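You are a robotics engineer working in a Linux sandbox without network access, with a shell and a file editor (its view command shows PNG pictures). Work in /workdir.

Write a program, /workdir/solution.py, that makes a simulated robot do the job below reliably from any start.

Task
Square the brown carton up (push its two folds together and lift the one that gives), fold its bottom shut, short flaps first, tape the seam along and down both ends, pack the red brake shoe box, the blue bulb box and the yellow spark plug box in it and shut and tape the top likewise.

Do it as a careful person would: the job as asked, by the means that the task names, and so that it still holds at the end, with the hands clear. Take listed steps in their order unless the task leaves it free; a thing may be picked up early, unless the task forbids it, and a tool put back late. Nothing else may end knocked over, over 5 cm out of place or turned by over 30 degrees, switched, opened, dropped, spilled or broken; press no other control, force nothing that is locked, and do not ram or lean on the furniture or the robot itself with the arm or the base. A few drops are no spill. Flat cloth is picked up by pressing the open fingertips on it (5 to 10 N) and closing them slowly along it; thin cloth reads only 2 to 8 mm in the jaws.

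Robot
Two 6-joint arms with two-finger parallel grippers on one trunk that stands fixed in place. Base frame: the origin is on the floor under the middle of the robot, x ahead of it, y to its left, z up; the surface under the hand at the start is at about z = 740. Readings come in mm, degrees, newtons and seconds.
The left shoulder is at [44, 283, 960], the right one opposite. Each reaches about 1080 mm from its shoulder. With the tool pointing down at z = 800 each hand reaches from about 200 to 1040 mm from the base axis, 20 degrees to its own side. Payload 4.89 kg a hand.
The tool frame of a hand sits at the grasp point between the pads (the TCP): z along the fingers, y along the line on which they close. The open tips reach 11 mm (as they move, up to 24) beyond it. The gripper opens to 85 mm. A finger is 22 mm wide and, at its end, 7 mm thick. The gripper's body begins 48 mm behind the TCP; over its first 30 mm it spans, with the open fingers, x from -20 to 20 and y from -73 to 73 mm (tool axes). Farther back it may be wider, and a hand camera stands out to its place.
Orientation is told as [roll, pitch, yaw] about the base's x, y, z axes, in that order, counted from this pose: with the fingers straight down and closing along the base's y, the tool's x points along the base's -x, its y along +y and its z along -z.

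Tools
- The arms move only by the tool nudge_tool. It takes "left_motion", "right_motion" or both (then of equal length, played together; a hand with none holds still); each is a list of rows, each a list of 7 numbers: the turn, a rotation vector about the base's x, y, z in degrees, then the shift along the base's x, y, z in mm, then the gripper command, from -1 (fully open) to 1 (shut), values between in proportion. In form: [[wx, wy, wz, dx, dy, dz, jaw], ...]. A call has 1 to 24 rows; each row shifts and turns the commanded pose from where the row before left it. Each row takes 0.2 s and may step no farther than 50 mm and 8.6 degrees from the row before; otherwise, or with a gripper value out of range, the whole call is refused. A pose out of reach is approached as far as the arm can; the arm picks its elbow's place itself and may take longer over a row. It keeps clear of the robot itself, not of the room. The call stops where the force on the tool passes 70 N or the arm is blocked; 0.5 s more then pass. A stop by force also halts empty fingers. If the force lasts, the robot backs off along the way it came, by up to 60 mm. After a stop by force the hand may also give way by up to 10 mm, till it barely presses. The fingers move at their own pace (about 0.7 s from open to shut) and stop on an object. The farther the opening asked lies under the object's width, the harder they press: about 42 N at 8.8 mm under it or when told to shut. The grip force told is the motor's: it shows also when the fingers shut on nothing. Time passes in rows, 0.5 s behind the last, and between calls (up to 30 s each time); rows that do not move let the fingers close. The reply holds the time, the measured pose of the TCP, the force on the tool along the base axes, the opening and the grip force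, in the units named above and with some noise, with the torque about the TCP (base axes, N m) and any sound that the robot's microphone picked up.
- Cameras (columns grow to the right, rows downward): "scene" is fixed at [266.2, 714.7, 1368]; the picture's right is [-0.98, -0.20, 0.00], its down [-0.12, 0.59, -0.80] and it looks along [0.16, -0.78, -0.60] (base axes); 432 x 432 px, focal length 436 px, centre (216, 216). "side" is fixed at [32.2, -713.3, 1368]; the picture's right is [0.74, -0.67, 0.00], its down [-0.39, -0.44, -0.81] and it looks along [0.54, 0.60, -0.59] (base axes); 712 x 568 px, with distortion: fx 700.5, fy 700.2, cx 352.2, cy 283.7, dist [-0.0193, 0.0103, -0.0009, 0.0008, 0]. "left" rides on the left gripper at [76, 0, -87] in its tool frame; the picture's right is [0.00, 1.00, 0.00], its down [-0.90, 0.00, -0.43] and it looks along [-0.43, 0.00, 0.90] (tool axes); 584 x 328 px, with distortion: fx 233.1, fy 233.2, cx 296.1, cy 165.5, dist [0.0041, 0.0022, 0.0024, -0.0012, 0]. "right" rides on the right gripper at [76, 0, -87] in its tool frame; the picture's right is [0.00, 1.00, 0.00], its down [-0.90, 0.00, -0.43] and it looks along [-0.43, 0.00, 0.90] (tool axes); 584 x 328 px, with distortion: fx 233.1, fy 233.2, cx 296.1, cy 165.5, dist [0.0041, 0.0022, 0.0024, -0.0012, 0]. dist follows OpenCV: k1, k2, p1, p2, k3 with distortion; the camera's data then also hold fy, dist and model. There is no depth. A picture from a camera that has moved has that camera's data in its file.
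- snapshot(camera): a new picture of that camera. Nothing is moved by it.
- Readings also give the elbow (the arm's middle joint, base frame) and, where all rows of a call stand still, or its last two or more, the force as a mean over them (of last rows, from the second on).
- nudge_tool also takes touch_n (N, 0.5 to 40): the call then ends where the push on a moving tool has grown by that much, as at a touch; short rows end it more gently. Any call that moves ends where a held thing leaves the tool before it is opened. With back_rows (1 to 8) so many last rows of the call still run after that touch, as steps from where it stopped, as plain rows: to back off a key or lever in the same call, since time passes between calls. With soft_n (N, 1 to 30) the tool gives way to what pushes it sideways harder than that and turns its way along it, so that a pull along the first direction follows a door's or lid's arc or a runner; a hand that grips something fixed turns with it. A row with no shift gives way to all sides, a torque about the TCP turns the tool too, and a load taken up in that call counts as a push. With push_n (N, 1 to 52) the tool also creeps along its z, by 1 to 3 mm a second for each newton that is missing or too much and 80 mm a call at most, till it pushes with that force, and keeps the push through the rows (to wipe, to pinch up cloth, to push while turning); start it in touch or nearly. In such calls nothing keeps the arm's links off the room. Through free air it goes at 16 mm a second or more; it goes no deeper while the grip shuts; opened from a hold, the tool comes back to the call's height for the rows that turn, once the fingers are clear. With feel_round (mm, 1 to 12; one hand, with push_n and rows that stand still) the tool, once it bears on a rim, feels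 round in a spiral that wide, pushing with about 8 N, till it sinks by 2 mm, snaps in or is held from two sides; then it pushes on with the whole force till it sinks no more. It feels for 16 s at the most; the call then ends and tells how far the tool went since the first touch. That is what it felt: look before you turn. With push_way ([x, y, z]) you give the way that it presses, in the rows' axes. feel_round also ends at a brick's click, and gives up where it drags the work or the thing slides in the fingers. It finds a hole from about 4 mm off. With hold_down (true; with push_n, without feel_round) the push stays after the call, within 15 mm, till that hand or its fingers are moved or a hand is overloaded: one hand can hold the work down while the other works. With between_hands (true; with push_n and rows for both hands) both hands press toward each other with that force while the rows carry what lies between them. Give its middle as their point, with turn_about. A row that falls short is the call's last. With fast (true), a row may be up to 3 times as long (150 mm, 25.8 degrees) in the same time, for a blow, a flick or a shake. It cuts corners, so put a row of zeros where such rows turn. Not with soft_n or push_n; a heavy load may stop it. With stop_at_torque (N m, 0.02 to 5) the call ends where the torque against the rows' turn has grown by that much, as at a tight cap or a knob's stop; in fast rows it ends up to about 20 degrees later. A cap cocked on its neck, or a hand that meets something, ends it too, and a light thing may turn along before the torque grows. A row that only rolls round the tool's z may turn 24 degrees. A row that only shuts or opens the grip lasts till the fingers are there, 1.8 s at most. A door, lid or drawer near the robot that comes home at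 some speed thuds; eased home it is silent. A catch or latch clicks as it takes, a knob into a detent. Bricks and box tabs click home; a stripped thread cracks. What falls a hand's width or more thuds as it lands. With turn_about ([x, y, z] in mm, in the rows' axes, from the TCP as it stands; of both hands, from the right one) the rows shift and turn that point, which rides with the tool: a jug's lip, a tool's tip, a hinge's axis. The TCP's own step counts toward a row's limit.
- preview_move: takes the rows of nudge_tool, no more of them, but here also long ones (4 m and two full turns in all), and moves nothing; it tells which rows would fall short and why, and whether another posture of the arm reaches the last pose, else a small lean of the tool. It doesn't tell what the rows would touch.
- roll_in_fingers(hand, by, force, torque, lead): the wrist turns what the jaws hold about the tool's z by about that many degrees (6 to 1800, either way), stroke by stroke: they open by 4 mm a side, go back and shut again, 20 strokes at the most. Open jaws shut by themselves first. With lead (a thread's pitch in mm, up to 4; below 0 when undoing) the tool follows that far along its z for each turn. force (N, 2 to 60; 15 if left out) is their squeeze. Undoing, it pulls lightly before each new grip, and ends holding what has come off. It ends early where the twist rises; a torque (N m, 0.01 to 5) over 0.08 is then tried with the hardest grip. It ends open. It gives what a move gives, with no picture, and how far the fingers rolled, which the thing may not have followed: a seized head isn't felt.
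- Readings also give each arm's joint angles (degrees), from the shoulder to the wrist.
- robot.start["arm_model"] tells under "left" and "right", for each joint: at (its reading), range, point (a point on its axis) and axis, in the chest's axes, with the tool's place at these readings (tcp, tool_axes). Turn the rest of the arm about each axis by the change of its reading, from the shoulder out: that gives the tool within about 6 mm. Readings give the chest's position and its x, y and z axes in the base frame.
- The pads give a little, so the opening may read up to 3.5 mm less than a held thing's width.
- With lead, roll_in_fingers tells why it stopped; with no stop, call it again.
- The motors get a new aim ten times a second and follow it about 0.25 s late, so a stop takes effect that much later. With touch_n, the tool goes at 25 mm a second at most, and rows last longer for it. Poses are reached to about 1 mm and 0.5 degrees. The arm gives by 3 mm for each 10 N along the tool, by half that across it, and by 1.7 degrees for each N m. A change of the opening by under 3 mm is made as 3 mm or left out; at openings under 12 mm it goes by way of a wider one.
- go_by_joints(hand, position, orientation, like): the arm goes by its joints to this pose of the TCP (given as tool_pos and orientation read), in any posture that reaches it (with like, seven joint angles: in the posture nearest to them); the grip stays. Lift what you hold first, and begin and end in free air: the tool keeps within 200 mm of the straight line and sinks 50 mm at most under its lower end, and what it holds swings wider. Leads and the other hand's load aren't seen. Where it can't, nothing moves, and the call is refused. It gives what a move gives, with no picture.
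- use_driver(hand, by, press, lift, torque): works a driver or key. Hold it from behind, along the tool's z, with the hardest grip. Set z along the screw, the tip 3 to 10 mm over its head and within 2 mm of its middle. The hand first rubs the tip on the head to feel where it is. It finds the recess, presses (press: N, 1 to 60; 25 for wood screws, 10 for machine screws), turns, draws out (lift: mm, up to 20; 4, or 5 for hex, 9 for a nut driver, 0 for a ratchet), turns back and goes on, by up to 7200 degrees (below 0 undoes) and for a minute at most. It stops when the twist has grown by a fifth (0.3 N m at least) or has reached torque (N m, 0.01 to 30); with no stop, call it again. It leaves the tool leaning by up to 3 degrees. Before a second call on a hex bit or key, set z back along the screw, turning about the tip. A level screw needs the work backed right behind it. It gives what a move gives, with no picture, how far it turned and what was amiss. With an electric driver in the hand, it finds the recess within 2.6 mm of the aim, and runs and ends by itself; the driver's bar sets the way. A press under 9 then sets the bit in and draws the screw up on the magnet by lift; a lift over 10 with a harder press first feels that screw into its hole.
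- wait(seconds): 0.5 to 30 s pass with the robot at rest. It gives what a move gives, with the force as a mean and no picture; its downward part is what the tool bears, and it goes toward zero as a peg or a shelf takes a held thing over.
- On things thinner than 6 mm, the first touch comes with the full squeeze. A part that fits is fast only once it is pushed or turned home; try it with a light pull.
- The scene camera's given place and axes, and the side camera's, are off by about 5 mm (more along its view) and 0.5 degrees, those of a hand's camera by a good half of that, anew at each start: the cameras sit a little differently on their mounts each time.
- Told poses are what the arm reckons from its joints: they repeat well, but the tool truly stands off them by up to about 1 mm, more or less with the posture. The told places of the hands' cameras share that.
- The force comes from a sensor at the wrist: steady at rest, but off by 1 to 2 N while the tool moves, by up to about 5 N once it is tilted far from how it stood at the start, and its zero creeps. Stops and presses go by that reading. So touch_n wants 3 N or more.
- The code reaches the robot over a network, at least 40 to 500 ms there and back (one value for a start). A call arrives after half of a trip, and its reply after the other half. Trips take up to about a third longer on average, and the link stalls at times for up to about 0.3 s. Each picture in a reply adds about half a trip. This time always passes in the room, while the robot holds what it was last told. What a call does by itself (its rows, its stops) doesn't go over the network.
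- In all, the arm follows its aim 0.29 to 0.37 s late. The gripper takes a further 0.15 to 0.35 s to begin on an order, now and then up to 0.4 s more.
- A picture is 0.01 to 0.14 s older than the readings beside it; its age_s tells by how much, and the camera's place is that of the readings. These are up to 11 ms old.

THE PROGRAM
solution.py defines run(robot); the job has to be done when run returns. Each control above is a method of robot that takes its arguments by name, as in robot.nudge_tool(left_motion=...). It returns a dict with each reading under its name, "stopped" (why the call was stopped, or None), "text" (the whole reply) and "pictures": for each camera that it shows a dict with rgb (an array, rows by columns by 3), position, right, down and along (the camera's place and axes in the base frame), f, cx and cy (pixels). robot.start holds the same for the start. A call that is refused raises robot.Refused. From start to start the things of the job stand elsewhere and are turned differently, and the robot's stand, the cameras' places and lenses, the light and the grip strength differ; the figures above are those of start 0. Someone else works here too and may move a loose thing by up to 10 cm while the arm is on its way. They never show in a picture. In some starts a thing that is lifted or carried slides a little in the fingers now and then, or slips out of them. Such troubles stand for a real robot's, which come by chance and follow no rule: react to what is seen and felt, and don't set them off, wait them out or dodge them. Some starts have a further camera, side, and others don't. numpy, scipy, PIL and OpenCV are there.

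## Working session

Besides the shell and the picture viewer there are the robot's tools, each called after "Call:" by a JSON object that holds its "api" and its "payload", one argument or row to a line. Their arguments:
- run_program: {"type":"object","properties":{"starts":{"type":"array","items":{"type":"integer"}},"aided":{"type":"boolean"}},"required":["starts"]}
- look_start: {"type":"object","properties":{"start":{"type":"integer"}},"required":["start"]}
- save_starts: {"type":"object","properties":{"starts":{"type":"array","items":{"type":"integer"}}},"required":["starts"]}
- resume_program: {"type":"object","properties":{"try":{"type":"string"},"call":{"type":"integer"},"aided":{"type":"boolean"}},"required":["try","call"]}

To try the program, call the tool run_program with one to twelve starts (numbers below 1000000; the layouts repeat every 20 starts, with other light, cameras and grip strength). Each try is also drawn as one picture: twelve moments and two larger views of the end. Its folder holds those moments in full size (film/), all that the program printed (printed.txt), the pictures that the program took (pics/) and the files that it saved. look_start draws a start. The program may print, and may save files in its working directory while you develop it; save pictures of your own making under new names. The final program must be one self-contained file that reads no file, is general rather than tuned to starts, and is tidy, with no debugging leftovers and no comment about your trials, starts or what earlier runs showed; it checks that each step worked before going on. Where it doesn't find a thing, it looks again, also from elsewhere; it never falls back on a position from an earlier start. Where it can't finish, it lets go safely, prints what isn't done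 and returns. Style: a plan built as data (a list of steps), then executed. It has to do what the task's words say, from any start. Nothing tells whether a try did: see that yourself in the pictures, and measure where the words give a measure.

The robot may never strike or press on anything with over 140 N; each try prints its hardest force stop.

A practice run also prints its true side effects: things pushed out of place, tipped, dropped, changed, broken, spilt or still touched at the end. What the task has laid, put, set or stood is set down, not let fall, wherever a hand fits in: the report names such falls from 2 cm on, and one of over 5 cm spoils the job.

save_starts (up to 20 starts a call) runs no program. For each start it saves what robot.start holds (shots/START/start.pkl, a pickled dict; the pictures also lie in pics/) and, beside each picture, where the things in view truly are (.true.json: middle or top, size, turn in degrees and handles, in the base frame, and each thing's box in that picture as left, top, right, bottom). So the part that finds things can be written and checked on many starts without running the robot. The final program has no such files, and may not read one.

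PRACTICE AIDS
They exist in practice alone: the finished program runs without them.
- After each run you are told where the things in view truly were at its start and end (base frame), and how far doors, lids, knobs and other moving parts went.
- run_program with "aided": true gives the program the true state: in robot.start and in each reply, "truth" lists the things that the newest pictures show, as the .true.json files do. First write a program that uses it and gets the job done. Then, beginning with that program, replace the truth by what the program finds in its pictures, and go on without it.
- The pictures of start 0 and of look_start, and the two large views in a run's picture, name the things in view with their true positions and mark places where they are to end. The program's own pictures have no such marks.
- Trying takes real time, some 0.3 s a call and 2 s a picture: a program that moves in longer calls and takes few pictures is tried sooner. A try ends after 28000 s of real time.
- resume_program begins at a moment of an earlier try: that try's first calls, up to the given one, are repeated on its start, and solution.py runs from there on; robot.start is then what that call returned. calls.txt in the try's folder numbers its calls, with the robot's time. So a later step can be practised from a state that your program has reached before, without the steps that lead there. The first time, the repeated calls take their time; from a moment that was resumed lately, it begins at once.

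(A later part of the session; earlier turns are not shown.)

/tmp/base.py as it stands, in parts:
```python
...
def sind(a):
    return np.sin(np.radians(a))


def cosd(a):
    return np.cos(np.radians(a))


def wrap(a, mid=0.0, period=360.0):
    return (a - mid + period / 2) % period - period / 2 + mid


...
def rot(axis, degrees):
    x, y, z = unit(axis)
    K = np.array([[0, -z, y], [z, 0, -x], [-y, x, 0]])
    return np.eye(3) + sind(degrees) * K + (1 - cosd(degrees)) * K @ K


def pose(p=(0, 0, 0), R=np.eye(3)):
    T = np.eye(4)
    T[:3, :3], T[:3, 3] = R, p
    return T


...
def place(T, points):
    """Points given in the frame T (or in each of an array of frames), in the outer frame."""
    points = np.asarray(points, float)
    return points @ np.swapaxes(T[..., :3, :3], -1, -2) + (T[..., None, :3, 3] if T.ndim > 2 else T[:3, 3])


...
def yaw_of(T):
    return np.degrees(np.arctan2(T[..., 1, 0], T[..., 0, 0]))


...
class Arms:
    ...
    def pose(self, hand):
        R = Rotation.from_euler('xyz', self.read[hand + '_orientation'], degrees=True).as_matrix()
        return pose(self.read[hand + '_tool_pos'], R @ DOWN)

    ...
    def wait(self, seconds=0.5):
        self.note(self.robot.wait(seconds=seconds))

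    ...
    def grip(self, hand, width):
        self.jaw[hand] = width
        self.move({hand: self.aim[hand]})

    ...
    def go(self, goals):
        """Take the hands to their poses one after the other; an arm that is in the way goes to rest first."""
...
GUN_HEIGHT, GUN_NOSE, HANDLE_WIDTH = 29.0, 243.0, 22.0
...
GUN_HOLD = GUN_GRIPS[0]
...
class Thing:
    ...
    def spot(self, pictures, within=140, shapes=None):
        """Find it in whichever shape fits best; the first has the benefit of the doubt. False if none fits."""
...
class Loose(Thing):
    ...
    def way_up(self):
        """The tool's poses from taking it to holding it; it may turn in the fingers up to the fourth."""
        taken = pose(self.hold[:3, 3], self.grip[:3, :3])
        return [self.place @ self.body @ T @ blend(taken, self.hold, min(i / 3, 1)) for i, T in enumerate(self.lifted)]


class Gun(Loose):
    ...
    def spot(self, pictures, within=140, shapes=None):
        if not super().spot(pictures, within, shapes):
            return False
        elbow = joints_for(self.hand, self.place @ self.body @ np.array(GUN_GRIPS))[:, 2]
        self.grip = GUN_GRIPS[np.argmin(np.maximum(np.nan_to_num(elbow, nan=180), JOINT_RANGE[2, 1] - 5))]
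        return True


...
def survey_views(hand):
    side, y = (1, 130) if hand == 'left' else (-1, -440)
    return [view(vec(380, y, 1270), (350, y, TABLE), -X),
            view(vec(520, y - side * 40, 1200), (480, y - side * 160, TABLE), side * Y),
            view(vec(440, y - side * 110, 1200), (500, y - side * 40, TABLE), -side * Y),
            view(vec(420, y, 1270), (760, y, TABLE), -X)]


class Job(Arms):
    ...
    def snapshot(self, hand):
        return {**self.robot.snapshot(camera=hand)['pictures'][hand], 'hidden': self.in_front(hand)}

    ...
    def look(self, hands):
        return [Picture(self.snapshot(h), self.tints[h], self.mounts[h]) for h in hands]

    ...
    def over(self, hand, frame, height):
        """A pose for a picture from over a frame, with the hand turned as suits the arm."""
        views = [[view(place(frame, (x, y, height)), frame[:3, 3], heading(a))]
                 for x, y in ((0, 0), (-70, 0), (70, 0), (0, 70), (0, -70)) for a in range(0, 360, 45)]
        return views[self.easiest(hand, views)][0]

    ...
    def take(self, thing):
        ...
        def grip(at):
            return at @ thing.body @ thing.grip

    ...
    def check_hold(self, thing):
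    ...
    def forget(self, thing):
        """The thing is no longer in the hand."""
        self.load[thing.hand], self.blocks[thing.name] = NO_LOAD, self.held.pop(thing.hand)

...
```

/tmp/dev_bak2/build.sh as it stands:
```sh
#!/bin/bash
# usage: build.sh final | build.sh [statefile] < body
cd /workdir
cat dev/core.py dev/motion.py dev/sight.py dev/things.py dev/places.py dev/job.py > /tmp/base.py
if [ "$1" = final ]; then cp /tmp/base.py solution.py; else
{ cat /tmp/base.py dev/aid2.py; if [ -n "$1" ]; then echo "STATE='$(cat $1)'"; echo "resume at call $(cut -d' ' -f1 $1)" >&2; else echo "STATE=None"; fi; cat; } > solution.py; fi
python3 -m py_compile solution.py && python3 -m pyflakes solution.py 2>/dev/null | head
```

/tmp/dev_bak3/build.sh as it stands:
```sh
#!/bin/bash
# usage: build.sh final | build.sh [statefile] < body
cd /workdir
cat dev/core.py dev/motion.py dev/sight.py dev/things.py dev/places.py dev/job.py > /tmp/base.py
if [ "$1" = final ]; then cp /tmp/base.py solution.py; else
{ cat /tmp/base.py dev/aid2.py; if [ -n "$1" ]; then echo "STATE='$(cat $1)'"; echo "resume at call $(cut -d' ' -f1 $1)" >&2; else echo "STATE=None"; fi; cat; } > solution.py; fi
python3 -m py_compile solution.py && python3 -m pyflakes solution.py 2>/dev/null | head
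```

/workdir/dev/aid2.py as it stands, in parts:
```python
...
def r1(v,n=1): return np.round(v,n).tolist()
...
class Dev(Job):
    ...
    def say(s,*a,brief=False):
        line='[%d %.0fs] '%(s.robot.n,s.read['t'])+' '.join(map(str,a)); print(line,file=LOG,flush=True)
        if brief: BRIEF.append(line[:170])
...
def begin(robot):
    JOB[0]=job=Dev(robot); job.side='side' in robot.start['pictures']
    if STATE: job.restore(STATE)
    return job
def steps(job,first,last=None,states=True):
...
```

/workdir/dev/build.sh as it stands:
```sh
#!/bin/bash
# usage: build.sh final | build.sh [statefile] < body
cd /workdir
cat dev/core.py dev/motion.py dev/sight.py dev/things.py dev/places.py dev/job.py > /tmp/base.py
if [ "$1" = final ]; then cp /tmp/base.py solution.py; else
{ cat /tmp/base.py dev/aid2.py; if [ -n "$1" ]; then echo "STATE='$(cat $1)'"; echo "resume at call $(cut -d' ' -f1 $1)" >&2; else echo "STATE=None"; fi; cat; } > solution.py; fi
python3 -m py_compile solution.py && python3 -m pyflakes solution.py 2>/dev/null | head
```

View /tmp/m.png

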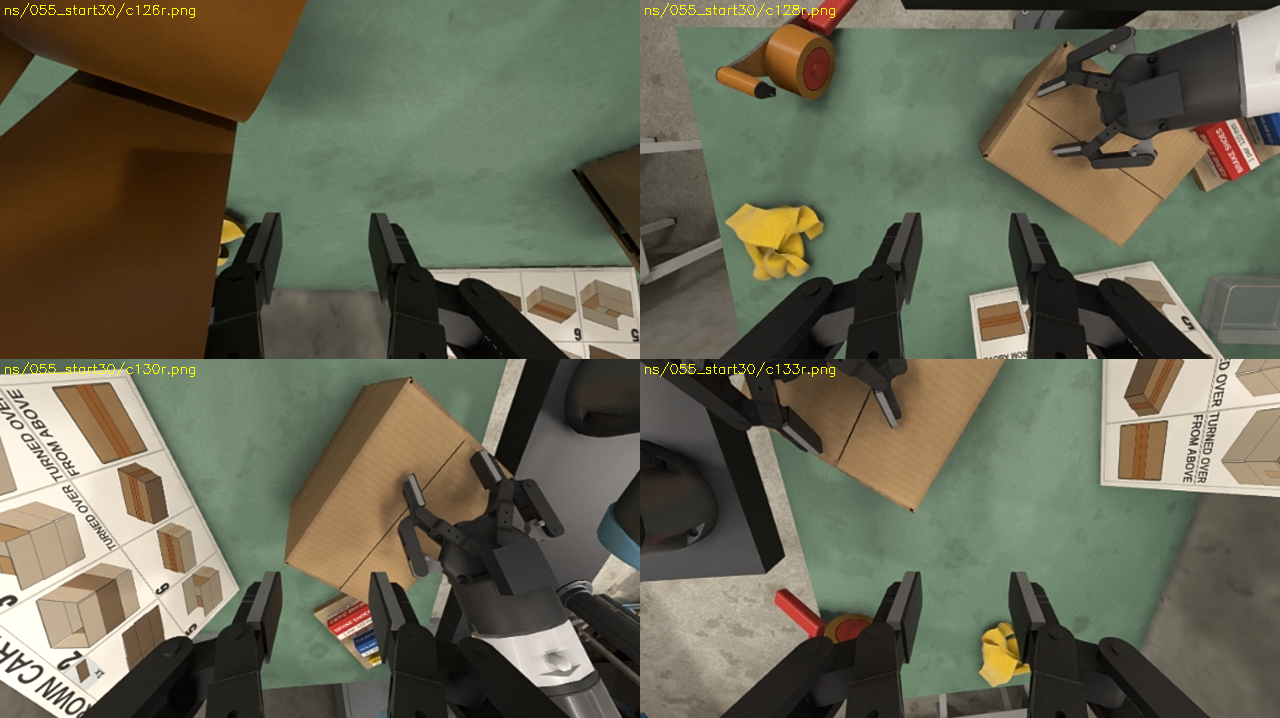

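```bash
cd /workdir; grep -v "roller\|  fit carton" runs/052_start29/log.txt | sed -n '/== 5/,$p' | cut -c1-220 | head -40; for s in 36 25 31; do echo "--- $s"; grep -v "  fit" runs/055_start$s/log.txt | sed -n '/== 5/,$p' | cut -c1-170 | awk '/roller/{n++; if(n%2==0) next} {print}' | head -60; done
```

```text
[101 217s] == 5 tape the bottom wall 460 {'nudge_tool': 286, 'snapshot': 80, 'wait': 35}
[111 234s] held [-0.1, -0.1, -2.3]
[117 243s]   fit tape gun () (370, -661, -4) q0.87 n6554 err [-3.8, -1.1] -0.4
[119 247s]   touch right 0.0 [-1.3, 0.9, -0.1] 
[121 253s]    OFF {'right': [0.0, 0.0]} {'right': [-39.0, 18.0, 0.0, 96.0, 79.0, 112.0, -28.0]} stopped in row 17 (right hand): the held thing left the tool; the commanded pose is now the measured one
[121 253s] TROUBLE tape (0,) a move was stopped: stopped in row 17 (right hand): the held thing left the tool; the commanded pose is now the measured one
[122 253s] t121 [368.0, -219.0, 876.0] -122.0 90  bw92 lw88 rw88 bbf90 lbf90 rbf90 fbf90 btf1 rtf0 ftf1
[125 256s]   touch left 0.0 [1.7, -0.2, 1.7] 
[126 258s]   touch right 0.0 [0.0, 0.6, -1.8] 
[127 259s]    OFF {'left': [14.1, 1.3]} {'left': [49.0, 33.0, 0.0, 82.0, 152.0, 64.0, -30.0]} None
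[140 274s] held [-0.3, -0.7, -2.3]
[151 288s]   fit tape gun () (303, -710, 160) q0.83 n722 err [-168.7, 10.4] -27.2
[155 299s]   fit tape gun () (284, -732, 7) q0.56 n4230 err [-3.0, -0.5] -0.3
[159 308s]   fit tape gun () (283, -733, 7) q0.87 n6562 err [-4.4, -1.3] -0.4
[161 312s]   touch right 0.0 [-1.3, -0.6, -0.1] 
[164 318s] gun in hand [-0.0, -0.0, 0.0] N 34.2 true [0.7, -2.3, 0.5] w 22.0
[169 327s] gun in hand [-0.0, -0.0, 0.0] N 34.2 true [0.2, -1.6, 1.6] w 22.0
[172 332s]   touch right 21.9 [1.4, 2.0, -5.7] stopped in row 9 (right hand): the force on the tool changed
[181 342s] TROUBLE tape (0,) no tape is heard coming off the roll
[182 342s] t181 [366.0, -222.0, 877.0] -121.0 90  bw92 lw88 rw88 bbf90 lbf90 rbf90 fbf90 btf1 rtf0 ftf1
[185 346s]   touch left 0.0 [-0.7, -2.2, 2.2] 
[186 348s]   touch right 0.0 [3.3, 4.4, -4.4] 
[186 348s] TROUBLE let_go () no free way for the right hand
[187 348s] t186 [360.0, -230.0, 877.0] -120.0 90  bw92 lw88 rw88 bbf81 lbf90 rbf90 fbf81 btf1 rtf0 ftf1
[187 348s] Traceback (most recent call last):
  File "solution.py", line 1846, in steps
    if not job.do(*entry): job.say('GAVE UP at',k,brief=True); break
           ~~~~~~^^^^^^^^
  File "solution.py", line 1266, in do
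    if all(self.attempt(Job.let_go) for _ in range(2)):
       ~~~^^^^^^^^^^^^^^^^^^^^^^^^^^^^^^^^^^^^^^^^^^^^
  File "solution.py", line 1266, in <genexpr>
    if all(self.attempt(Job.let_go) for _ in range(2)):
           ~~~~~~~~~~~~^^^^^^^^^^^^
  File "solution.py", line 1757, in attempt
    if s.troubles>=s.most or s.read['t']>1300: raise KeyError('enough')
                                               ^^^^^^^^^^^^^^^^^^^^^^^^
KeyError: 'enough'

--- 36
[99 238s] == 5 tape the bottom wall 554 {'nudge_tool': 346, 'snapshot': 120, 'wait': 45}
[110 262s] held [0.5, 0.5, -3.8]
[118 277s]   touch right 0.0 [-0.9, -0.1, 0.0] 
[123 287s] gun in hand [-6.6, -9.3, -2.8] g0 10 N 19.7 true [-7.0, -10.3, -1.6] w 21.8
[127 295s] gun in hand [-6.6, -9.3, -2.8] g0 10 N 19.7 true [-11.3, -11.7, -2.3] w 21.8
[128 297s]     roller [-152.0, 0.0, -55.9] F [-0.4, 5.7, -3.5] M [-0.38, -0.03, -0.05] w 21.8 L [1.8, 0.8, 23.7] None
[130 301s]     roller [-132.5, 0.5, -56.2] F [-1.4, 6.1, -3.5] M [-0.37, 0.13, -0.07] w 21.8 L [1.3, 1.5, 23.2] None
[130 301s]   touch right 18.1 [5.9, -2.1, -3.5] stopped in row 10 (right hand): the force on the tool change
[132 304s]     roller [-131.0, -0.2, -56.6] F [-5.1, 5.9, -3.9] M [-0.48, 0.88, -0.24] w 22.2 L [1.2, 1.3, 23.6] None
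[134 306s]     roller [-128.4, 0.8, -39.7] F [-5.1, 6.2, -4.2] M [-0.37, 0.81, -0.15] w 22.6 L [1.0, 1.1, 23.3] rip
[136 309s]     roller [-127.3, 0.2, -4.2] F [-5.0, 6.1, -4.4] M [-0.39, 0.84, -0.17] w 23.0 L [1.2, 1.1, 23.8] rip
[136 309s] rolled [-128.0, 1.0, -40.0] [-127.0, 0.0, -4.0] 3
[138 311s] gun in hand [-6.6, -9.3, -2.8] g0 10 N 19.4 true [-11.2, -12.9, -2.5] w 21.8
[140 315s]     roller [-114.4, -0.3, 31.6] F [0.4, 5.9, -3.9] M [-0.42, -0.12, 0.06] w 21.8 L [0.8, 0.8, 23.6] None
[141 317s]   touch right 26.1 [4.6, -3.6, -3.7] stopped in row 7 (right hand): the force on the tool changed
[142 318s]     roller [-117.2, -0.6, 18.4] F [0.5, 5.7, -3.7] M [-0.38, -0.1, 0.06] w 21.8 L [1.2, 1.0, 23.5] None
[144 321s]     roller [-118.3, 0.3, 17.0] F [0.9, 6.5, 3.0] M [-0.32, 0.05, 0.02] w 21.8 L [0.5, 0.4, 23.9] None
[146 324s]     roller [-79.9, -0.2, 17.6] F [-0.2, 6.1, 3.7] M [-0.44, 0.37, 0.04] w 21.8 L [0.8, 0.8, 23.7] rip
[148 327s]     roller [-79.2, -0.1, 18.0] F [0.3, 6.2, -2.2] M [-0.42, -0.05, 0.08] w 21.8 L [-0.2, 1.6, 1.5] None
[150 331s]     roller [-61.0, -0.1, 17.2] F [-0.7, 5.1, 6.8] M [-0.54, 0.49, 0.12] w 21.8 L [-0.8, 0.8, 0.5] None
[152 334s]     roller [-20.4, 0.3, 17.4] F [-0.7, 5.7, 3.6] M [-0.41, 0.33, 0.09] w 21.8 L [-0.7, 0.7, 0.4] rip
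[154 338s]     roller [19.6, 0.5, 17.4] F [-0.5, 5.8, 3.7] M [-0.38, 0.33, 0.1] w 21.8 L [-0.8, 0.8, 0.5] rip
[156 341s]     roller [59.5, 0.1, 17.1] F [-0.4, 5.8, 4.7] M [-0.33, 0.39, 0.04] w 21.8 L [-0.8, 0.5, 0.7] rip
[158 345s]     roller [79.5, -0.3, 17.3] F [-0.3, 5.7, 4.0] M [-0.42, 0.32, 0.08] w 21.8 L [-0.9, 0.1, 0.7] None
[160 349s]     roller [79.8, -0.1, 17.2] F [-0.4, 5.6, 4.3] M [-0.4, 0.28, 0.1] w 21.8 L [-0.7, -0.2, -0.2] None
[162 354s]     roller [79.9, -0.1, 17.1] F [-0.6, 5.8, 3.3] M [-0.31, 0.26, 0.1] w 21.8 L [0.1, -1.0, 24.3] None
[162 354s] held [0.5, 0.8, -4.2]
[164 357s]     roller [119.5, -1.2, 17.4] F [-0.4, 5.9, 3.5] M [-0.33, 0.32, 0.08] w 21.8 L [0.0, -0.9, 24.2] rip
[164 357s] rolled [-100.0, 0.0, 17.0] [120.0, -1.0, 17.0] 12
[166 361s] gun in hand [-6.6, -9.3, -2.8] g0 10 N 19.4 true [-10.0, -13.3, -2.2] w 21.8
[168 364s]     roller [154.4, -1.6, -6.5] F [1.2, 6.1, -4.1] M [-0.23, -0.23, 0.26] w 21.8 L [0.1, -0.8, 24.1] None
[169 367s]   touch right 25.2 [4.7, -4.1, -3.8] stopped in row 8 (right hand): the force on the tool changed
[170 368s]     roller [137.7, 0.3, -6.4] F [2.2, 6.0, -4.2] M [-0.25, -0.29, 0.23] w 22.2 L [-0.2, -0.6, 23.9] None
[172 370s]     roller [134.9, 0.2, -23.1] F [5.4, 5.6, -3.4] M [-0.21, -0.67, 0.22] w 23.0 L [-0.3, -0.7, 24.2] rip
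[174 373s]     roller [134.3, 0.4, -57.0] F [5.1, 5.5, -3.6] M [-0.23, -0.67, 0.24] w 23.0 L [-0.7, -0.8, 24.2] None
[174 373s] rolled [135.0, 0.0, -23.0] [134.0, 0.0, -57.0] 3
[175 378s] heard snap
[176 378s] gun in hand [-6.6, -9.3, -2.8] g0 10 N 20.3 true [-9.9, -13.4, -2.5] w 22.2
[181 385s] gun in hand [-6.6, -9.3, -2.8] g0 10 N 19.3 true [-11.8, -13.8, -2.7] w 21.8
[183 392s]   touch right 17.7 [-0.6, -0.5, -1.1] stopped in row 4 (right hand): the force on the tool changed
[191 403s] tape seen [1.0, 1.0, 1.0]
[192 403s] s5 [369.0, -152.0, 876.0] -122.0 90  bw92 lw88 rw88 bbf90 lbf90 rbf91 fbf90 btf2 ltf1 rtf0 ftf-1
[192 403s] all done
--- 25
[85 206s] == 5 tape the bottom wall 492 {'nudge_tool': 310, 'snapshot': 96, 'wait': 52}
[95 225s] held [-0.6, -0.2, -1.7]
[103 240s]   touch right 0.0 [1.6, -0.1, 0.5] 
[107 248s] gun in hand [0.0, 0.0, 0.0] g0 30 N 28.0 true [0.5, -1.5, 0.7] w 22.1
[111 257s] gun in hand [0.0, 0.0, 0.0] g0 30 N 28.8 true [0.2, -1.4, 0.7] w 22.1
[112 259s]     roller [-152.7, -0.3, -55.8] F [-0.8, 0.8, -5.9] M [-0.15, -0.1, 0.07] w 22.1 L [-1.4, 3.6, 24.2] None
[114 263s]     roller [-133.9, -0.1, -56.2] F [-1.5, 1.3, -6.5] M [-0.26, -0.0, 0.07] w 22.1 L [-1.1, 3.7, 24.1] None
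[114 263s]   touch right 19.5 [1.9, 0.6, -6.5] stopped in row 10 (right hand): the force on the tool change
[116 265s]     roller [-131.9, 0.5, -56.4] F [-5.7, 0.9, -6.4] M [-0.28, 0.73, 0.0] w 22.1 L [-0.9, 3.8, 24.1] None
[118 267s]     roller [-129.8, 0.4, -57.3] F [-7.1, 0.8, -6.7] M [-0.28, 0.96, -0.02] w 22.4 L [-0.8, 3.9, 24.1] None
[120 270s]     roller [-128.8, 2.0, -21.9] F [-6.4, 1.6, -6.4] M [-0.14, 0.92, -0.01] w 22.7 L [-0.9, 3.5, 24.3] rip
[121 272s] rolled [-129.0, 1.0, -40.0] [-129.0, 1.0, -5.0] 3
[123 274s] gun in hand [0.0, 0.0, 0.0] g0 30 N 28.5 true [0.1, -1.9, 0.2] w 22.1
[124 276s]     roller [-113.9, 0.3, 31.5] F [-1.2, 1.9, -6.4] M [-0.32, -0.17, 0.19] w 22.1 L [-2.1, 3.6, 23.8] None
[126 280s]     roller [-114.2, 0.3, 16.5] F [-0.4, 2.3, -6.3] M [-0.33, -0.12, 0.1] w 22.1 L [-1.0, 3.3, 24.3] rip
[126 280s]   touch right 24.9 [2.1, -0.9, -6.3] stopped in row 7 (right hand): the force on the tool changed
[128 282s]     roller [-116.3, 0.7, 16.2] F [-0.5, 2.3, -3.9] M [-0.38, -0.13, 0.15] w 22.1 L [-1.1, 3.6, 24.1] None
[130 284s]     roller [-99.2, 0.9, 16.1] F [-1.4, 2.0, 1.3] M [-0.32, 0.34, 0.11] w 22.1 L [-1.2, 3.7, 24.0] rip
[132 288s]     roller [-79.6, 0.7, 16.3] F [-1.3, 2.2, -5.5] M [-0.33, -0.17, 0.21] w 22.1 L [-1.2, 3.2, -0.3] rip
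[134 291s]     roller [-79.8, 0.4, 16.4] F [-0.8, 2.2, -6.7] M [-0.39, -0.15, 0.15] w 22.1 L [-1.2, 3.7, -0.2] None
[136 295s]     roller [-39.5, 0.9, 16.2] F [-1.9, 2.4, 1.3] M [-0.3, 0.25, 0.18] w 22.1 L [-0.9, 3.7, -0.2] rip
[138 298s]     roller [0.5, 0.5, 16.3] F [-1.7, 2.8, 1.5] M [-0.3, 0.25, 0.17] w 22.1 L [-0.8, 3.5, -0.2] rip
[140 301s]     roller [40.5, 0.5, 16.1] F [-1.6, 2.8, 1.4] M [-0.35, 0.21, 0.17] w 22.1 L [-0.9, 3.7, -0.3] rip
[142 305s]     roller [79.9, 0.6, 16.3] F [-1.7, 2.2, 1.7] M [-0.32, 0.29, 0.16] w 22.1 L [-0.9, 3.7, -0.1] None
[144 310s]     roller [80.5, 0.5, 16.2] F [-1.1, 2.5, 2.3] M [-0.33, 0.23, 0.14] w 22.1 L [-0.1, 1.7, 0.0] None
[145 312s] held [0.1, 0.4, -2.1]
[146 314s]     roller [100.8, -0.2, 16.3] F [-1.3, 1.9, 1.6] M [-0.34, 0.17, 0.15] w 22.1 L [-0.2, 0.2, 23.4] rip
[147 316s] rolled [-99.0, 1.0, 16.0] [120.0, -0.0, 16.0] 10
[149 319s] gun in hand [0.0, 0.0, 0.0] g0 30 N 28.8 true [0.1, -2.6, 0.4] w 22.1
[150 321s]     roller [154.6, 0.0, -7.3] F [-1.4, 5.1, -6.5] M [-0.4, -0.17, 0.5] w 22.1 L [-0.4, 0.7, 23.1] None
[152 324s]     roller [138.0, -0.3, -7.4] F [-0.8, 4.7, -6.2] M [-0.38, -0.19, 0.39] w 22.1 L [-0.1, 1.0, 22.8] rip
[152 324s]   touch right 25.4 [4.4, -1.9, -6.2] stopped in row 8 (right hand): the force on the tool changed
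[154 326s]     roller [137.0, 0.2, -8.3] F [4.8, 4.2, -6.1] M [-0.45, -0.78, 0.4] w 22.1 L [-0.8, 0.7, 23.0] None
[156 329s]     roller [137.0, 0.4, -41.2] F [4.3, 4.6, -5.5] M [-0.4, -0.75, 0.44] w 22.4 L [-1.1, 0.2, 23.0] rip
[157 331s] rolled [137.0, 1.0, -25.0] [137.0, -1.0, -58.0] 3
[158 335s] heard snap
[159 335s] gun in hand [0.0, 0.0, 0.0] g0 30 N 28.9 true [-0.5, -3.2, -0.0] w 22.4
[163 341s] gun in hand [0.0, 0.0, 0.0] g0 30 N 28.7 true [-0.8, -2.7, 0.4] w 22.1
[165 349s]   touch right 12.9 [2.2, -0.8, -2.7] stopped in row 6 (right hand): the force on the tool changed
[173 360s] tape seen [1.0, 1.0, 1.0]
[174 360s] s5 [382.0, -149.0, 876.0] -123.0 90  bw92 lw88 rw88 bbf90 lbf90 rbf90 fbf90 btf2 ltf0 rtf0 ftf-1
[174 360s] all done
--- 31
[103 215s] == 5 tape the bottom wall 504 {'nudge_tool': 342, 'snapshot': 87, 'wait': 41}
[113 233s] held [-0.2, 0.0, -2.9]
[122 247s]   touch right 0.0 [0.2, 0.4, 0.6] 
[127 258s] gun in hand [-0.3, -9.2, -5.0] g0 6 N 38.5 true [-0.3, -10.4, -4.6] w 22.1
[132 268s] gun in hand [-0.3, -9.2, -5.0] g0 6 N 39.1 true [-0.2, -10.3, -3.5] w 22.1
[133 270s]     roller [-151.5, -0.0, -55.2] F [-0.2, 1.2, -8.1] M [-0.55, -0.06, 0.06] w 22.1 L [0.3, 0.9, 24.4] None
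[135 273s]     roller [-135.5, 0.7, -56.1] F [-1.1, 0.8, -7.9] M [-0.53, 0.14, 0.03] w 22.1 L [-0.6, 1.0, 24.5] None
[135 273s]   touch right 21.3 [1.3, 0.5, -7.9] stopped in row 9 (right hand): the force on the tool changed
[137 275s]     roller [-134.0, 0.4, -56.6] F [-5.2, 1.5, -7.8] M [-0.49, 0.89, -0.02] w 22.1 L [0.3, 1.6, 24.6] None
[139 277s]     roller [-132.9, 0.3, -56.9] F [-6.8, 1.4, -7.5] M [-0.48, 1.07, 0.02] w 22.3 L [0.4, 1.2, 24.7] None
[141 280s]     roller [-132.3, 0.4, -22.2] F [-6.1, 1.2, -8.8] M [-0.49, 1.03, 0.02] w 22.3 L [0.3, 1.2, 24.6] rip
[142 282s] rolled [-133.0, 0.0, -39.0] [-132.0, 0.0, -5.0] 3
[144 284s] gun in hand [-0.3, -9.2, -5.0] g0 6 N 39.5 true [-0.2, -11.0, -3.7] w 22.1
[145 286s]     roller [-114.0, -0.6, 31.3] F [-0.5, 0.8, -7.3] M [-0.47, -0.1, 0.14] w 22.1 L [-0.1, 0.9, 24.6] None
[147 289s]     roller [-114.4, -0.7, 16.1] F [-0.1, 1.0, -7.3] M [-0.56, -0.05, 0.07] w 22.1 L [0.3, 1.0, 24.6] rip
[147 289s]   touch right 24.6 [0.9, -0.4, -7.3] stopped in row 8 (right hand): the force on the tool changed
[149 291s]     roller [-117.6, -0.6, 15.9] F [-0.4, 0.9, -4.9] M [-0.59, 0.03, 0.07] w 22.1 L [0.4, 0.6, 24.2] None
[151 294s]     roller [-100.2, 0.1, 15.9] F [-1.4, 1.0, -0.6] M [-0.52, 0.34, 0.12] w 22.1 L [0.1, 1.2, 24.6] rip
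[153 297s]     roller [-79.3, 0.5, 16.2] F [-0.1, 1.3, -6.7] M [-0.53, -0.02, 0.09] w 22.1 L [-0.6, 1.1, 1.3] None
[155 300s]     roller [-79.2, 0.0, 16.2] F [-0.5, 0.8, -7.1] M [-0.56, -0.05, 0.14] w 22.1 L [-0.8, 1.5, 0.7] None
[157 303s]     roller [-41.5, 1.0, 15.8] F [-1.3, 0.9, 0.1] M [-0.52, 0.39, 0.13] w 22.1 L [-0.8, 1.3, 1.2] rip
[159 306s]     roller [-1.2, 0.7, 15.8] F [-1.1, 0.6, -0.7] M [-0.51, 0.34, 0.09] w 22.1 L [-0.8, 1.3, 1.0] rip
[161 310s]     roller [37.1, 1.2, 16.0] F [-1.4, 0.9, 0.6] M [-0.47, 0.41, 0.09] w 22.1 L [-0.5, 1.2, 1.0] None
[163 313s]     roller [77.7, 0.9, 15.6] F [-1.5, 0.9, 0.0] M [-0.51, 0.38, 0.12] w 22.1 L [-0.9, 1.1, 1.3] rip
[165 316s]     roller [78.3, 0.7, 15.6] F [-1.4, 1.1, 0.4] M [-0.52, 0.31, 0.17] w 22.1 L [-0.5, 0.3, 1.0] None
[167 320s]     roller [78.3, 0.7, 15.6] F [-0.9, 1.0, 0.6] M [-0.5, 0.32, 0.09] w 22.1 L [-0.6, -0.0, 1.3] None
[168 322s] held [0.3, 0.2, -2.8]
[169 324s]     roller [97.1, 1.0, 15.8] F [-1.4, 0.8, 0.4] M [-0.48, 0.36, 0.14] w 22.1 L [1.2, -0.6, 23.8] None
[170 326s] rolled [-100.0, 0.0, 16.0] [117.0, 1.0, 16.0] 12
[172 329s] gun in hand [-0.3, -9.2, -5.0] g0 6 N 39.3 true [-0.1, -10.9, -4.8] w 22.1
[173 330s]     roller [151.9, 0.7, -6.4] F [-1.1, 0.8, -7.9] M [-0.53, -0.06, 0.22] w 22.1 L [1.1, -0.5, 24.0] None
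[175 334s]     roller [135.7, 1.6, -6.8] F [-0.2, 0.9, -8.2] M [-0.55, -0.1, 0.17] w 22.1 L [1.2, 0.0, 23.8] rip
[175 334s]   touch right 23.7 [0.9, -0.3, -8.2] stopped in row 8 (right hand): the force on the tool changed
[177 337s]     roller [134.8, -1.2, -8.1] F [5.3, 0.7, -7.1] M [-0.53, -0.69, 0.08] w 22.1 L [-0.6, -0.2, 23.8] None
[179 340s]     roller [134.5, -1.4, -41.6] F [5.8, 0.3, -7.2] M [-0.59, -0.76, 0.13] w 22.3 L [0.4, -0.2, 23.6] rip
[180 341s] rolled [135.0, -1.0, -25.0] [135.0, -1.0, -58.0] 3
[181 345s] heard snap
[182 345s] gun in hand [-0.3, -9.2, -5.0] g0 6 N 39.4 true [0.1, -10.9, -4.2] w 22.3
[186 351s] gun in hand [-0.3, -9.2, -5.0] g0 6 N 39.0 true [-0.5, -11.2, -5.3] w 22.1
[188 358s]   touch right 17.6 [-0.4, 0.9, 1.3] stopped in row 4 (right hand): the force on the tool changed
[196 367s] tape seen [1.0, 1.0, 1.0]
[197 367s] s5 [344.0, -179.0, 876.0] -122.0 90  bw92 lw88 rw88 bbf90 lbf90 rbf90 fbf90 btf2 ltf0 rtf0 ftf0
[197 367s] all done
```

```bash
cd /workdir
grep -h "gun in hand" runs/0{4,5}*/log.txt | grep -o "N [0-9.]*" | awk '{printf "%d\n",$2}' | sort -n | uniq -c | tr '\n' ' '; echo
dev/build.sh <<'E'
def lifted(hang):
    return [pose((GUN_HOLD[0, 3], 0, (GUN_NOSE - GUN_HOLD[0, 3]) * sind(a) - GUN_HEIGHT * (1 - cosd(a)) + under_nose),
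                   rot(Y, a)) @ pose(-GUN_HOLD[0, 3] * X)
              for a, under_nose in ((0, 0), (hang/3, 0), (hang*2/3, 0), (hang, 0), (hang, 30), (hang, 110))]
def run(robot):
    job=begin(robot); steps(job,0,1); gun=job.gun; out=[]
    try:
        for i,hang in enumerate((0,25,38,0,25,38,50,50,70,70)):
            Gun.lifted=lifted(hang)
            job.take(gun); gun.place=gun.home; job.go({'right':gun.way_up()[-1]}); job.check_hold(gun)
            job.grip('right',27); job.forget(gun); job.wait(1.0)
            job.go({'right':job.over('right',gun.place@pose(90*X),330)})
            job.snapshot('right','d%d'%i); t=job.T['red tape gun']
            job.say('DROP',hang,'N',job.read['right_finger_force'],'moved',r1(np.subtract(t['centre'],place(gun.home,(93.3,17.2,29)))),'yaw',r1(wrap(t['yaw']-yaw_of(gun.home),0,180)),'tilt',t['tilt'],brief=True)
            if t['tilt']>10:
                for k,T in enumerate(survey_views('right')):
                    job.go({'right':T}); job.snapshot('right','odd%d'%k)
                break
            gun.spot(job.look(['right']))
    except Exception: job.say(traceback.format_exc()); BRIEF.append(traceback.format_exc()[-300:])
    print('\n'.join(BRIEF))
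E
```

```text
      1 0      24 19       8 20       7 22       5 23      33 28       8 29       4 30       1 31       9 34       5 35       1 38      11 39       6 40 
```

Call:
{"api": "run_program", "payload": {
  "starts": [25,29,21,27],
  "aided": true
}}

```text
start 25: the program ran to its end; ended at 96 s after 43 calls; force stops 0; side effects: none; picture: runs/056_start25/film.png
truly, at the start (base frame, mm): red brake shoe box middle [398.0, 85.0, 776.0], turned 126.0 degrees; brown carton inside top [386.0, -165.0, 828.0], turned -90.0 degrees; blue bulb box middle [474.0, 133.0, 780.0], turned 122.0 degrees; yellow spark plug box middle [546.0, 178.0, 771.0], turned 119.0 degrees; spares board middle [474.0, 133.0, 749.0], turned 122.0 degrees; water tub middle [816.0, 250.0, 767.0], turned -90.0 degrees; brown carton back top flap middle [525.0, -335.0, 752.0], turned to 0.0 degrees (shut 90.0, open 0.0); brown carton right top flap middle [521.0, -370.0, 745.0], turned to -0.0 degrees (shut 90.0, open 0.0); carton leaflet middle [886.0, -250.0, 873.0], turned -90.0 degrees; brown carton back wall middle [431.0, -335.0, 752.0], turned to 178.0 degrees (shut 90.0, open 0.0); brown carton front top flap middle [525.0, -165.0, 742.0], turned to 0.0 degrees (shut 90.0, open 0.0); brown carton right wall middle [431.0, -370.0, 745.0], turned to 2.0 degrees (shut 90.0, open 0.0); brown carton left top flap middle [521.0, -130.0, 749.0], turned to 0.0 degrees (shut 90.0, open 0.0); brown carton left wall middle [431.0, -130.0, 749.0], turned to 2.0 degrees (shut 90.0, open 0.0); brown carton back bottom flap middle [337.0, -335.0, 752.0], turned to 0.0 degrees (shut 90.0, open 0.0); red tape gun middle [461.0, -589.0, 769.0], turned 0.0 degrees
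truly, at the end (base frame, mm): red brake shoe box middle [398.0, 85.0, 776.0], turned 126.0 degrees; brown carton inside top [386.0, -165.0, 828.0], turned -90.0 degrees; blue bulb box middle [474.0, 133.0, 780.0], turned 122.0 degrees; yellow spark plug box middle [546.0, 178.0, 771.0], turned 119.0 degrees
truly, parts that move: brown carton back top flap turns from 90 (shut) to 0 (open) degrees: 0 at the start, 0 to 0 on the way, 0 at the end; brown carton right top flap turns from 90 (shut) to 0 (open) degrees: -0 at the start, -0 to -0 on the way, -0 at the end; brown carton back wall turns from 90 (shut) to 0 (open) degrees: 178 at the start, 178 to 178 on the way, 178 at the end; brown carton front top flap turns from 90 (shut) to 0 (open) degrees: 0 at the start, 0 to 0 on the way, 0 at the end; brown carton right wall turns from 90 (shut) to 0 (open) degrees: 2 at the start, 2 to 2 on the way, 2 at the end; brown carton left top flap turns from 90 (shut) to 0 (open) degrees: 0 at the start, 0 to 0 on the way, 0 at the end; brown carton left wall turns from 90 (shut) to 0 (open) degrees: 2 at the start, 2 to 2 on the way, 2 at the end; brown carton back bottom flap turns from 90 (shut) to 0 (open) degrees: 0 at the start, 0 to 0 on the way, 0 at the end
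[19 39s] all done

start 29: the program ran to its end; ended at 84 s after 42 calls; force stops 0; side effects: none; picture: runs/056_start29/film.png
truly, at the start (base frame, mm): red brake shoe box middle [301.0, 101.0, 776.0], turned 84.0 degrees; brown carton inside top [407.0, -239.0, 828.0], turned -36.0 degrees; blue bulb box middle [390.0, 87.0, 780.0], turned 81.0 degrees; yellow spark plug box middle [474.0, 74.0, 771.0], turned 77.0 degrees; brown carton back bottom flap middle [516.0, -378.0, 752.0], turned to 0.0 degrees (shut 90.0, open 0.0); brown carton right bottom flap middle [547.0, -395.0, 745.0], turned to -0.0 degrees (shut 90.0, open 0.0); brown carton back wall middle [571.0, -301.0, 752.0], turned to 178.0 degrees (shut 90.0, open 0.0); water tub middle [766.0, 200.0, 767.0], turned -90.0 degrees; carton leaflet middle [826.0, -333.0, 873.0], turned -102.0 degrees; brown carton back top flap middle [625.0, -225.0, 752.0], turned to 0.0 degrees (shut 90.0, open 0.0); spares board middle [390.0, 87.0, 749.0], turned 81.0 degrees; red tape gun middle [468.0, -650.0, 769.0], turned -4.0 degrees; brown carton front bottom flap middle [378.0, -279.0, 742.0], turned to 0.0 degrees (shut 90.0, open 0.0); brown carton left bottom flap middle [352.0, -255.0, 749.0], turned to 0.0 degrees (shut 90.0, open 0.0); brown carton left top flap middle [456.0, -109.0, 749.0], turned to 0.0 degrees (shut 90.0, open 0.0); brown carton left wall middle [404.0, -182.0, 749.0], turned to 2.0 degrees (shut 90.0, open 0.0)
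truly, at the end (base frame, mm): red brake shoe box middle [301.0, 101.0, 776.0], turned 84.0 degrees; brown carton inside top [407.0, -239.0, 828.0], turned -36.0 degrees; blue bulb box middle [390.0, 87.0, 780.0], turned 81.0 degrees; yellow spark plug box middle [474.0, 74.0, 771.0], turned 77.0 degrees
truly, parts that move: brown carton back bottom flap turns from 90 (shut) to 0 (open) degrees: 0 at the start, 0 to 0 on the way, 0 at the end; brown carton right bottom flap turns from 90 (shut) to 0 (open) degrees: -0 at the start, -0 to -0 on the way, -0 at the end; brown carton back wall turns from 90 (shut) to 0 (open) degrees: 178 at the start, 178 to 178 on the way, 178 at the end; brown carton back top flap turns from 90 (shut) to 0 (open) degrees: 0 at the start, 0 to 0 on the way, 0 at the end; brown carton front bottom flap turns from 90 (shut) to 0 (open) degrees: 0 at the start, 0 to 0 on the way, 0 at the end; brown carton left bottom flap turns from 90 (shut) to 0 (open) degrees: 0 at the start, 0 to 0 on the way, 0 at the end; brown carton left top flap turns from 90 (shut) to 0 (open) degrees: 0 at the start, 0 to 0 on the way, 0 at the end; brown carton left wall turns from 90 (shut) to 0 (open) degrees: 2 at the start, 2 to 2 on the way, 2 at the end
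[19 35s] all done

start 21: the program ran to its end; ended at 63 s after 26 calls; force stops 0; side effects: parcel gun is still touched; picture: runs/056_start21/film.png
truly, at the start (base frame, mm): brown carton middle [333.0, -137.0, 742.0], turned -90.0 degrees; red brake shoe box middle [521.0, 117.0, 776.0], turned -102.0 degrees; brown carton inside top [288.0, -137.0, 828.0], turned -90.0 degrees; blue bulb box middle [434.0, 141.0, 780.0], turned -106.0 degrees; yellow spark plug box middle [353.0, 164.0, 771.0], turned -109.0 degrees; water tub middle [766.0, 300.0, 767.0], turned -90.0 degrees; carton leaflet middle [793.0, -309.0, 873.0], turned -96.0 degrees; red tape gun middle [440.0, -566.0, 769.0], turned -2.0 degrees; brown carton back top flap middle [425.0, -308.0, 752.0], turned to 0.0 degrees (shut 90.0, open 0.0); brown carton right top flap middle [421.0, -343.0, 745.0], turned to -0.0 degrees (shut 90.0, open 0.0); spares board middle [434.0, 141.0, 749.0], turned -106.0 degrees; brown carton right wall middle [331.0, -343.0, 745.0], turned to 2.0 degrees (shut 90.0, open 0.0); brown carton back wall middle [332.0, -307.0, 752.0], turned to 178.0 degrees (shut 90.0, open 0.0); brown carton front top flap middle [427.0, -138.0, 742.0], turned to 0.0 degrees (shut 90.0, open 0.0); yellow duster middle [609.0, -743.0, 762.0], its own corners [[668.0, -720.0, 745.0], [715.0, -784.0, 757.0], [559.0, -685.0, 783.0], [604.0, -653.0, 741.0]], 20% lying open
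truly, at the end (base frame, mm): brown carton middle [333.0, -137.0, 742.0], turned -90.0 degrees; red brake shoe box middle [521.0, 117.0, 776.0], turned -102.0 degrees; brown carton inside top [288.0, -137.0, 828.0], turned -90.0 degrees; blue bulb box middle [434.0, 141.0, 780.0], turned -106.0 degrees; yellow spark plug box middle [353.0, 164.0, 771.0], turned -109.0 degrees; red tape gun middle [442.0, -565.0, 769.0], turned -2.0 degrees; brown carton right top flap middle [421.0, -343.0, 745.0], turned to -0.0 degrees (shut 90.0, open 0.0); brown carton right wall middle [331.0, -343.0, 745.0], turned to 2.0 degrees (shut 90.0, open 0.0); yellow duster middle [609.0, -743.0, 762.0], its own corners [[668.0, -720.0, 745.0], [715.0, -784.0, 757.0], [559.0, -685.0, 783.0], [604.0, -653.0, 741.0]], 20% lying open; brown carton back top flap middle [425.0, -308.0, 752.0], turned to 0.0 degrees (shut 90.0, open 0.0); brown carton back wall middle [332.0, -307.0, 752.0], turned to 178.0 degrees (shut 90.0, open 0.0); brown carton right bottom flap middle [241.0, -342.0, 745.0], turned to -0.0 degrees (shut 90.0, open 0.0); brown carton back bottom flap middle [238.0, -307.0, 752.0], turned to 0.0 degrees (shut 90.0, open 0.0); brown carton front top flap middle [427.0, -138.0, 742.0], turned to 0.0 degrees (shut 90.0, open 0.0)
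truly, parts that move: brown carton back top flap turns from 90 (shut) to 0 (open) degrees: 0 at the start, 0 to 0 on the way, 0 at the end; brown carton right top flap turns from 90 (shut) to 0 (open) degrees: -0 at the start, -0 to -0 on the way, -0 at the end; brown carton right wall turns from 90 (shut) to 0 (open) degrees: 2 at the start, 2 to 2 on the way, 2 at the end; brown carton back wall turns from 90 (shut) to 0 (open) degrees: 178 at the start, 178 to 178 on the way, 178 at the end; brown carton front top flap turns from 90 (shut) to 0 (open) degrees: 0 at the start, 0 to 0 on the way, 0 at the end; brown carton left top flap turns from 90 (shut) to 0 (open) degrees: 0 at the start, 0 to 0 on the way, 0 at the end; brown carton left wall turns from 90 (shut) to 0 (open) degrees: 2 at the start, 2 to 2 on the way, 2 at the end; brown carton right bottom flap turns from 90 (shut) to 0 (open) degrees: -0 at the start, -0 to -0 on the way, -0 at the end
[20 41s] all done

start 27: the program ran to its end; ended at 84 s after 42 calls; force stops 0; side effects: none; picture: runs/056_start27/film.png
truly, at the start (base frame, mm): red brake shoe box middle [526.0, 261.0, 776.0], turned -79.0 degrees; brown carton inside top [374.0, -30.0, 828.0], turned -99.0 degrees; blue bulb box middle [437.0, 250.0, 780.0], turned -83.0 degrees; yellow spark plug box middle [353.0, 240.0, 771.0], turned -86.0 degrees; brown carton back top flap middle [486.0, -219.0, 752.0], turned to 0.0 degrees (shut 90.0, open 0.0); brown carton front top flap middle [511.0, -51.0, 742.0], turned to 0.0 degrees (shut 90.0, open 0.0); brown carton left top flap middle [512.0, -15.0, 749.0], turned to 0.0 degrees (shut 90.0, open 0.0); brown carton right top flap middle [476.0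, -253.0, 745.0], turned to -0.0 degrees (shut 90.0, open 0.0); brown carton back wall middle [393.0, -205.0, 752.0], turned to 178.0 degrees (shut 90.0, open 0.0); water tub middle [816.0, 350.0, 767.0], turned -90.0 degrees; brown carton left wall middle [423.0, -2.0, 749.0], turned to 2.0 degrees (shut 90.0, open 0.0); brown carton right wall middle [387.0, -239.0, 745.0], turned to 2.0 degrees (shut 90.0, open 0.0); spares board middle [437.0, 250.0, 749.0], turned -83.0 degrees; brown carton back bottom flap middle [300.0, -190.0, 752.0], turned to 0.0 degrees (shut 90.0, open 0.0); carton leaflet middle [837.0, -19.0, 873.0], turned -84.0 degrees; brown carton front bottom flap middle [325.0, -23.0, 742.0], turned to 0.0 degrees (shut 90.0, open 0.0)
truly, at the end (base frame, mm): red brake shoe box middle [526.0, 261.0, 776.0], turned -79.0 degrees; brown carton inside top [374.0, -30.0, 828.0], turned -99.0 degrees; blue bulb box middle [437.0, 250.0, 780.0], turned -83.0 degrees; yellow spark plug box middle [353.0, 240.0, 771.0], turned -86.0 degrees; red tape gun middle [512.0, -522.0, 786.0], turned 21.0 degrees
truly, parts that move: brown carton back top flap turns from 90 (shut) to 0 (open) degrees: 0 at the start, 0 to 0 on the way, 0 at the end; brown carton front top flap turns from 90 (shut) to 0 (open) degrees: 0 at the start, 0 to 0 on the way, 0 at the end; brown carton left top flap turns from 90 (shut) to 0 (open) degrees: 0 at the start, 0 to 0 on the way, 0 at the end; brown carton right top flap turns from 90 (shut) to 0 (open) degrees: -0 at the start, -0 to -0 on the way, -0 at the end; brown carton back wall turns from 90 (shut) to 0 (open) degrees: 178 at the start, 178 to 178 on the way, 178 at the end; brown carton left wall turns from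 90 (shut) to 0 (open) degrees: 2 at the start, 2 to 2 on the way, 2 at the end; brown carton right wall turns from 90 (shut) to 0 (open) degrees: 2 at the start, 2 to 2 on the way, 2 at the end; brown carton back bottom flap turns from 90 (shut) to 0 (open) degrees: 0 at the start, 0 to 0 on the way, 0 at the end
[19 36s] all done
```

```bash
cd /workdir; for s in 25 29 21 27; do echo "--- $s"; sed -n '/all done/,$p' runs/056_start$s/log.txt | cut -c1-190 | head -24; done
```

```text
--- 25
[19 39s] all done
[21 53s]   fit tape gun () (369, -607, 0) q0.89 n6132 err [1.3, -0.3] 0.2
[23 57s]   touch right 0.0 [1.2, -0.1, 1.5] 
[27 63s] gun in hand [0.0, -0.0, 0.0] g0 30 N 28.6 true [-1.3, -1.5, 1.0] w 22.1
[29 65s] gun in hand [0.0, -0.0, 0.0] g0 30 N 29.1 true [-1.4, -1.8, 0.2] w 22.1
[30 67s] heard thud
[33 73s] DROP 0 N 0.2 moved [-13.3, -38.7, 17.0] yaw 16.8 tilt 90
--- 29
[19 35s] all done
[21 48s]   fit tape gun () (369, -662, -5) q0.84 n6199 err [-4.3, -2.1] -0.7
[23 52s]   touch right 0.0 [-2.2, -0.4, 0.0] 
[27 56s] gun in hand [0.0, 0.0, 0.0] g0 30 N 33.8 true [0.2, -4.2, -0.1] w 22.0
[29 58s] gun in hand [-1.2, -7.7, 1.4] g0 30 N 33.7 true [-0.4, -4.2, 0.5] w 22.0
[30 60s] heard thud
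[33 65s] DROP 0 N 0.1 moved [-12.7, -86.9, -2.0] yaw 16.7 tilt 176
--- 21
[20 41s] all done
[22 54s]   fit tape gun () (344, -578, -2) q0.86 n6378 err [-1.8, 1.5] -0.1
[24 59s]   touch right 0.0 [0.7, -0.3, 0.5] 
[26 63s]    OFF {'right': [0.0, 0.0]} {'right': [-62.0, 20.0, 0.0, 159.0, 193.0, 68.0, -57.0]} a pose was out of reach
[26 63s] Traceback (most recent call last):
  File "solution.py", line 1882, in run
    job.take(gun); gun.place=gun.home; job.go({'right':gun.way_up()[-1]}); job.check_hold(gun)
    ~~~~~~~~^^^^^
  File "solution.py", line 1425, in take
    self.move({hand: thing.way_up()[1:4]}, step=15)
    ~~~~~~~~~^^^^^^^^^^^^^^^^^^^^^^^^^^^^^^^^^^^^^^
  File "solution.py", line 311, in move
    raise Trouble('a move was stopped: ' + self.read['stopped'])
<run_path>.Trouble: a move was stopped: a pose was out of reach

--- 27
[19 36s] all done
[21 49s]   fit tape gun () (435, -519, 5) q0.86 n6161 err [-1.3, 1.0] -0.5
[23 53s]   touch right 0.0 [-2.3, -0.9, 0.2] 
[27 58s] gun in hand [0.0, 0.0, 0.0] g0 30 N 35.0 true [-0.7, -2.0, 0.6] w 22.0
[29 60s] gun in hand [0.0, 0.0, 0.0] g0 30 N 34.9 true [-0.3, -1.9, -0.1] w 22.0
[30 62s] heard thud
[33 66s] DROP 0 N 0.1 moved [-14.7, -29.0, 17.0] yaw 15.5 tilt 90
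```

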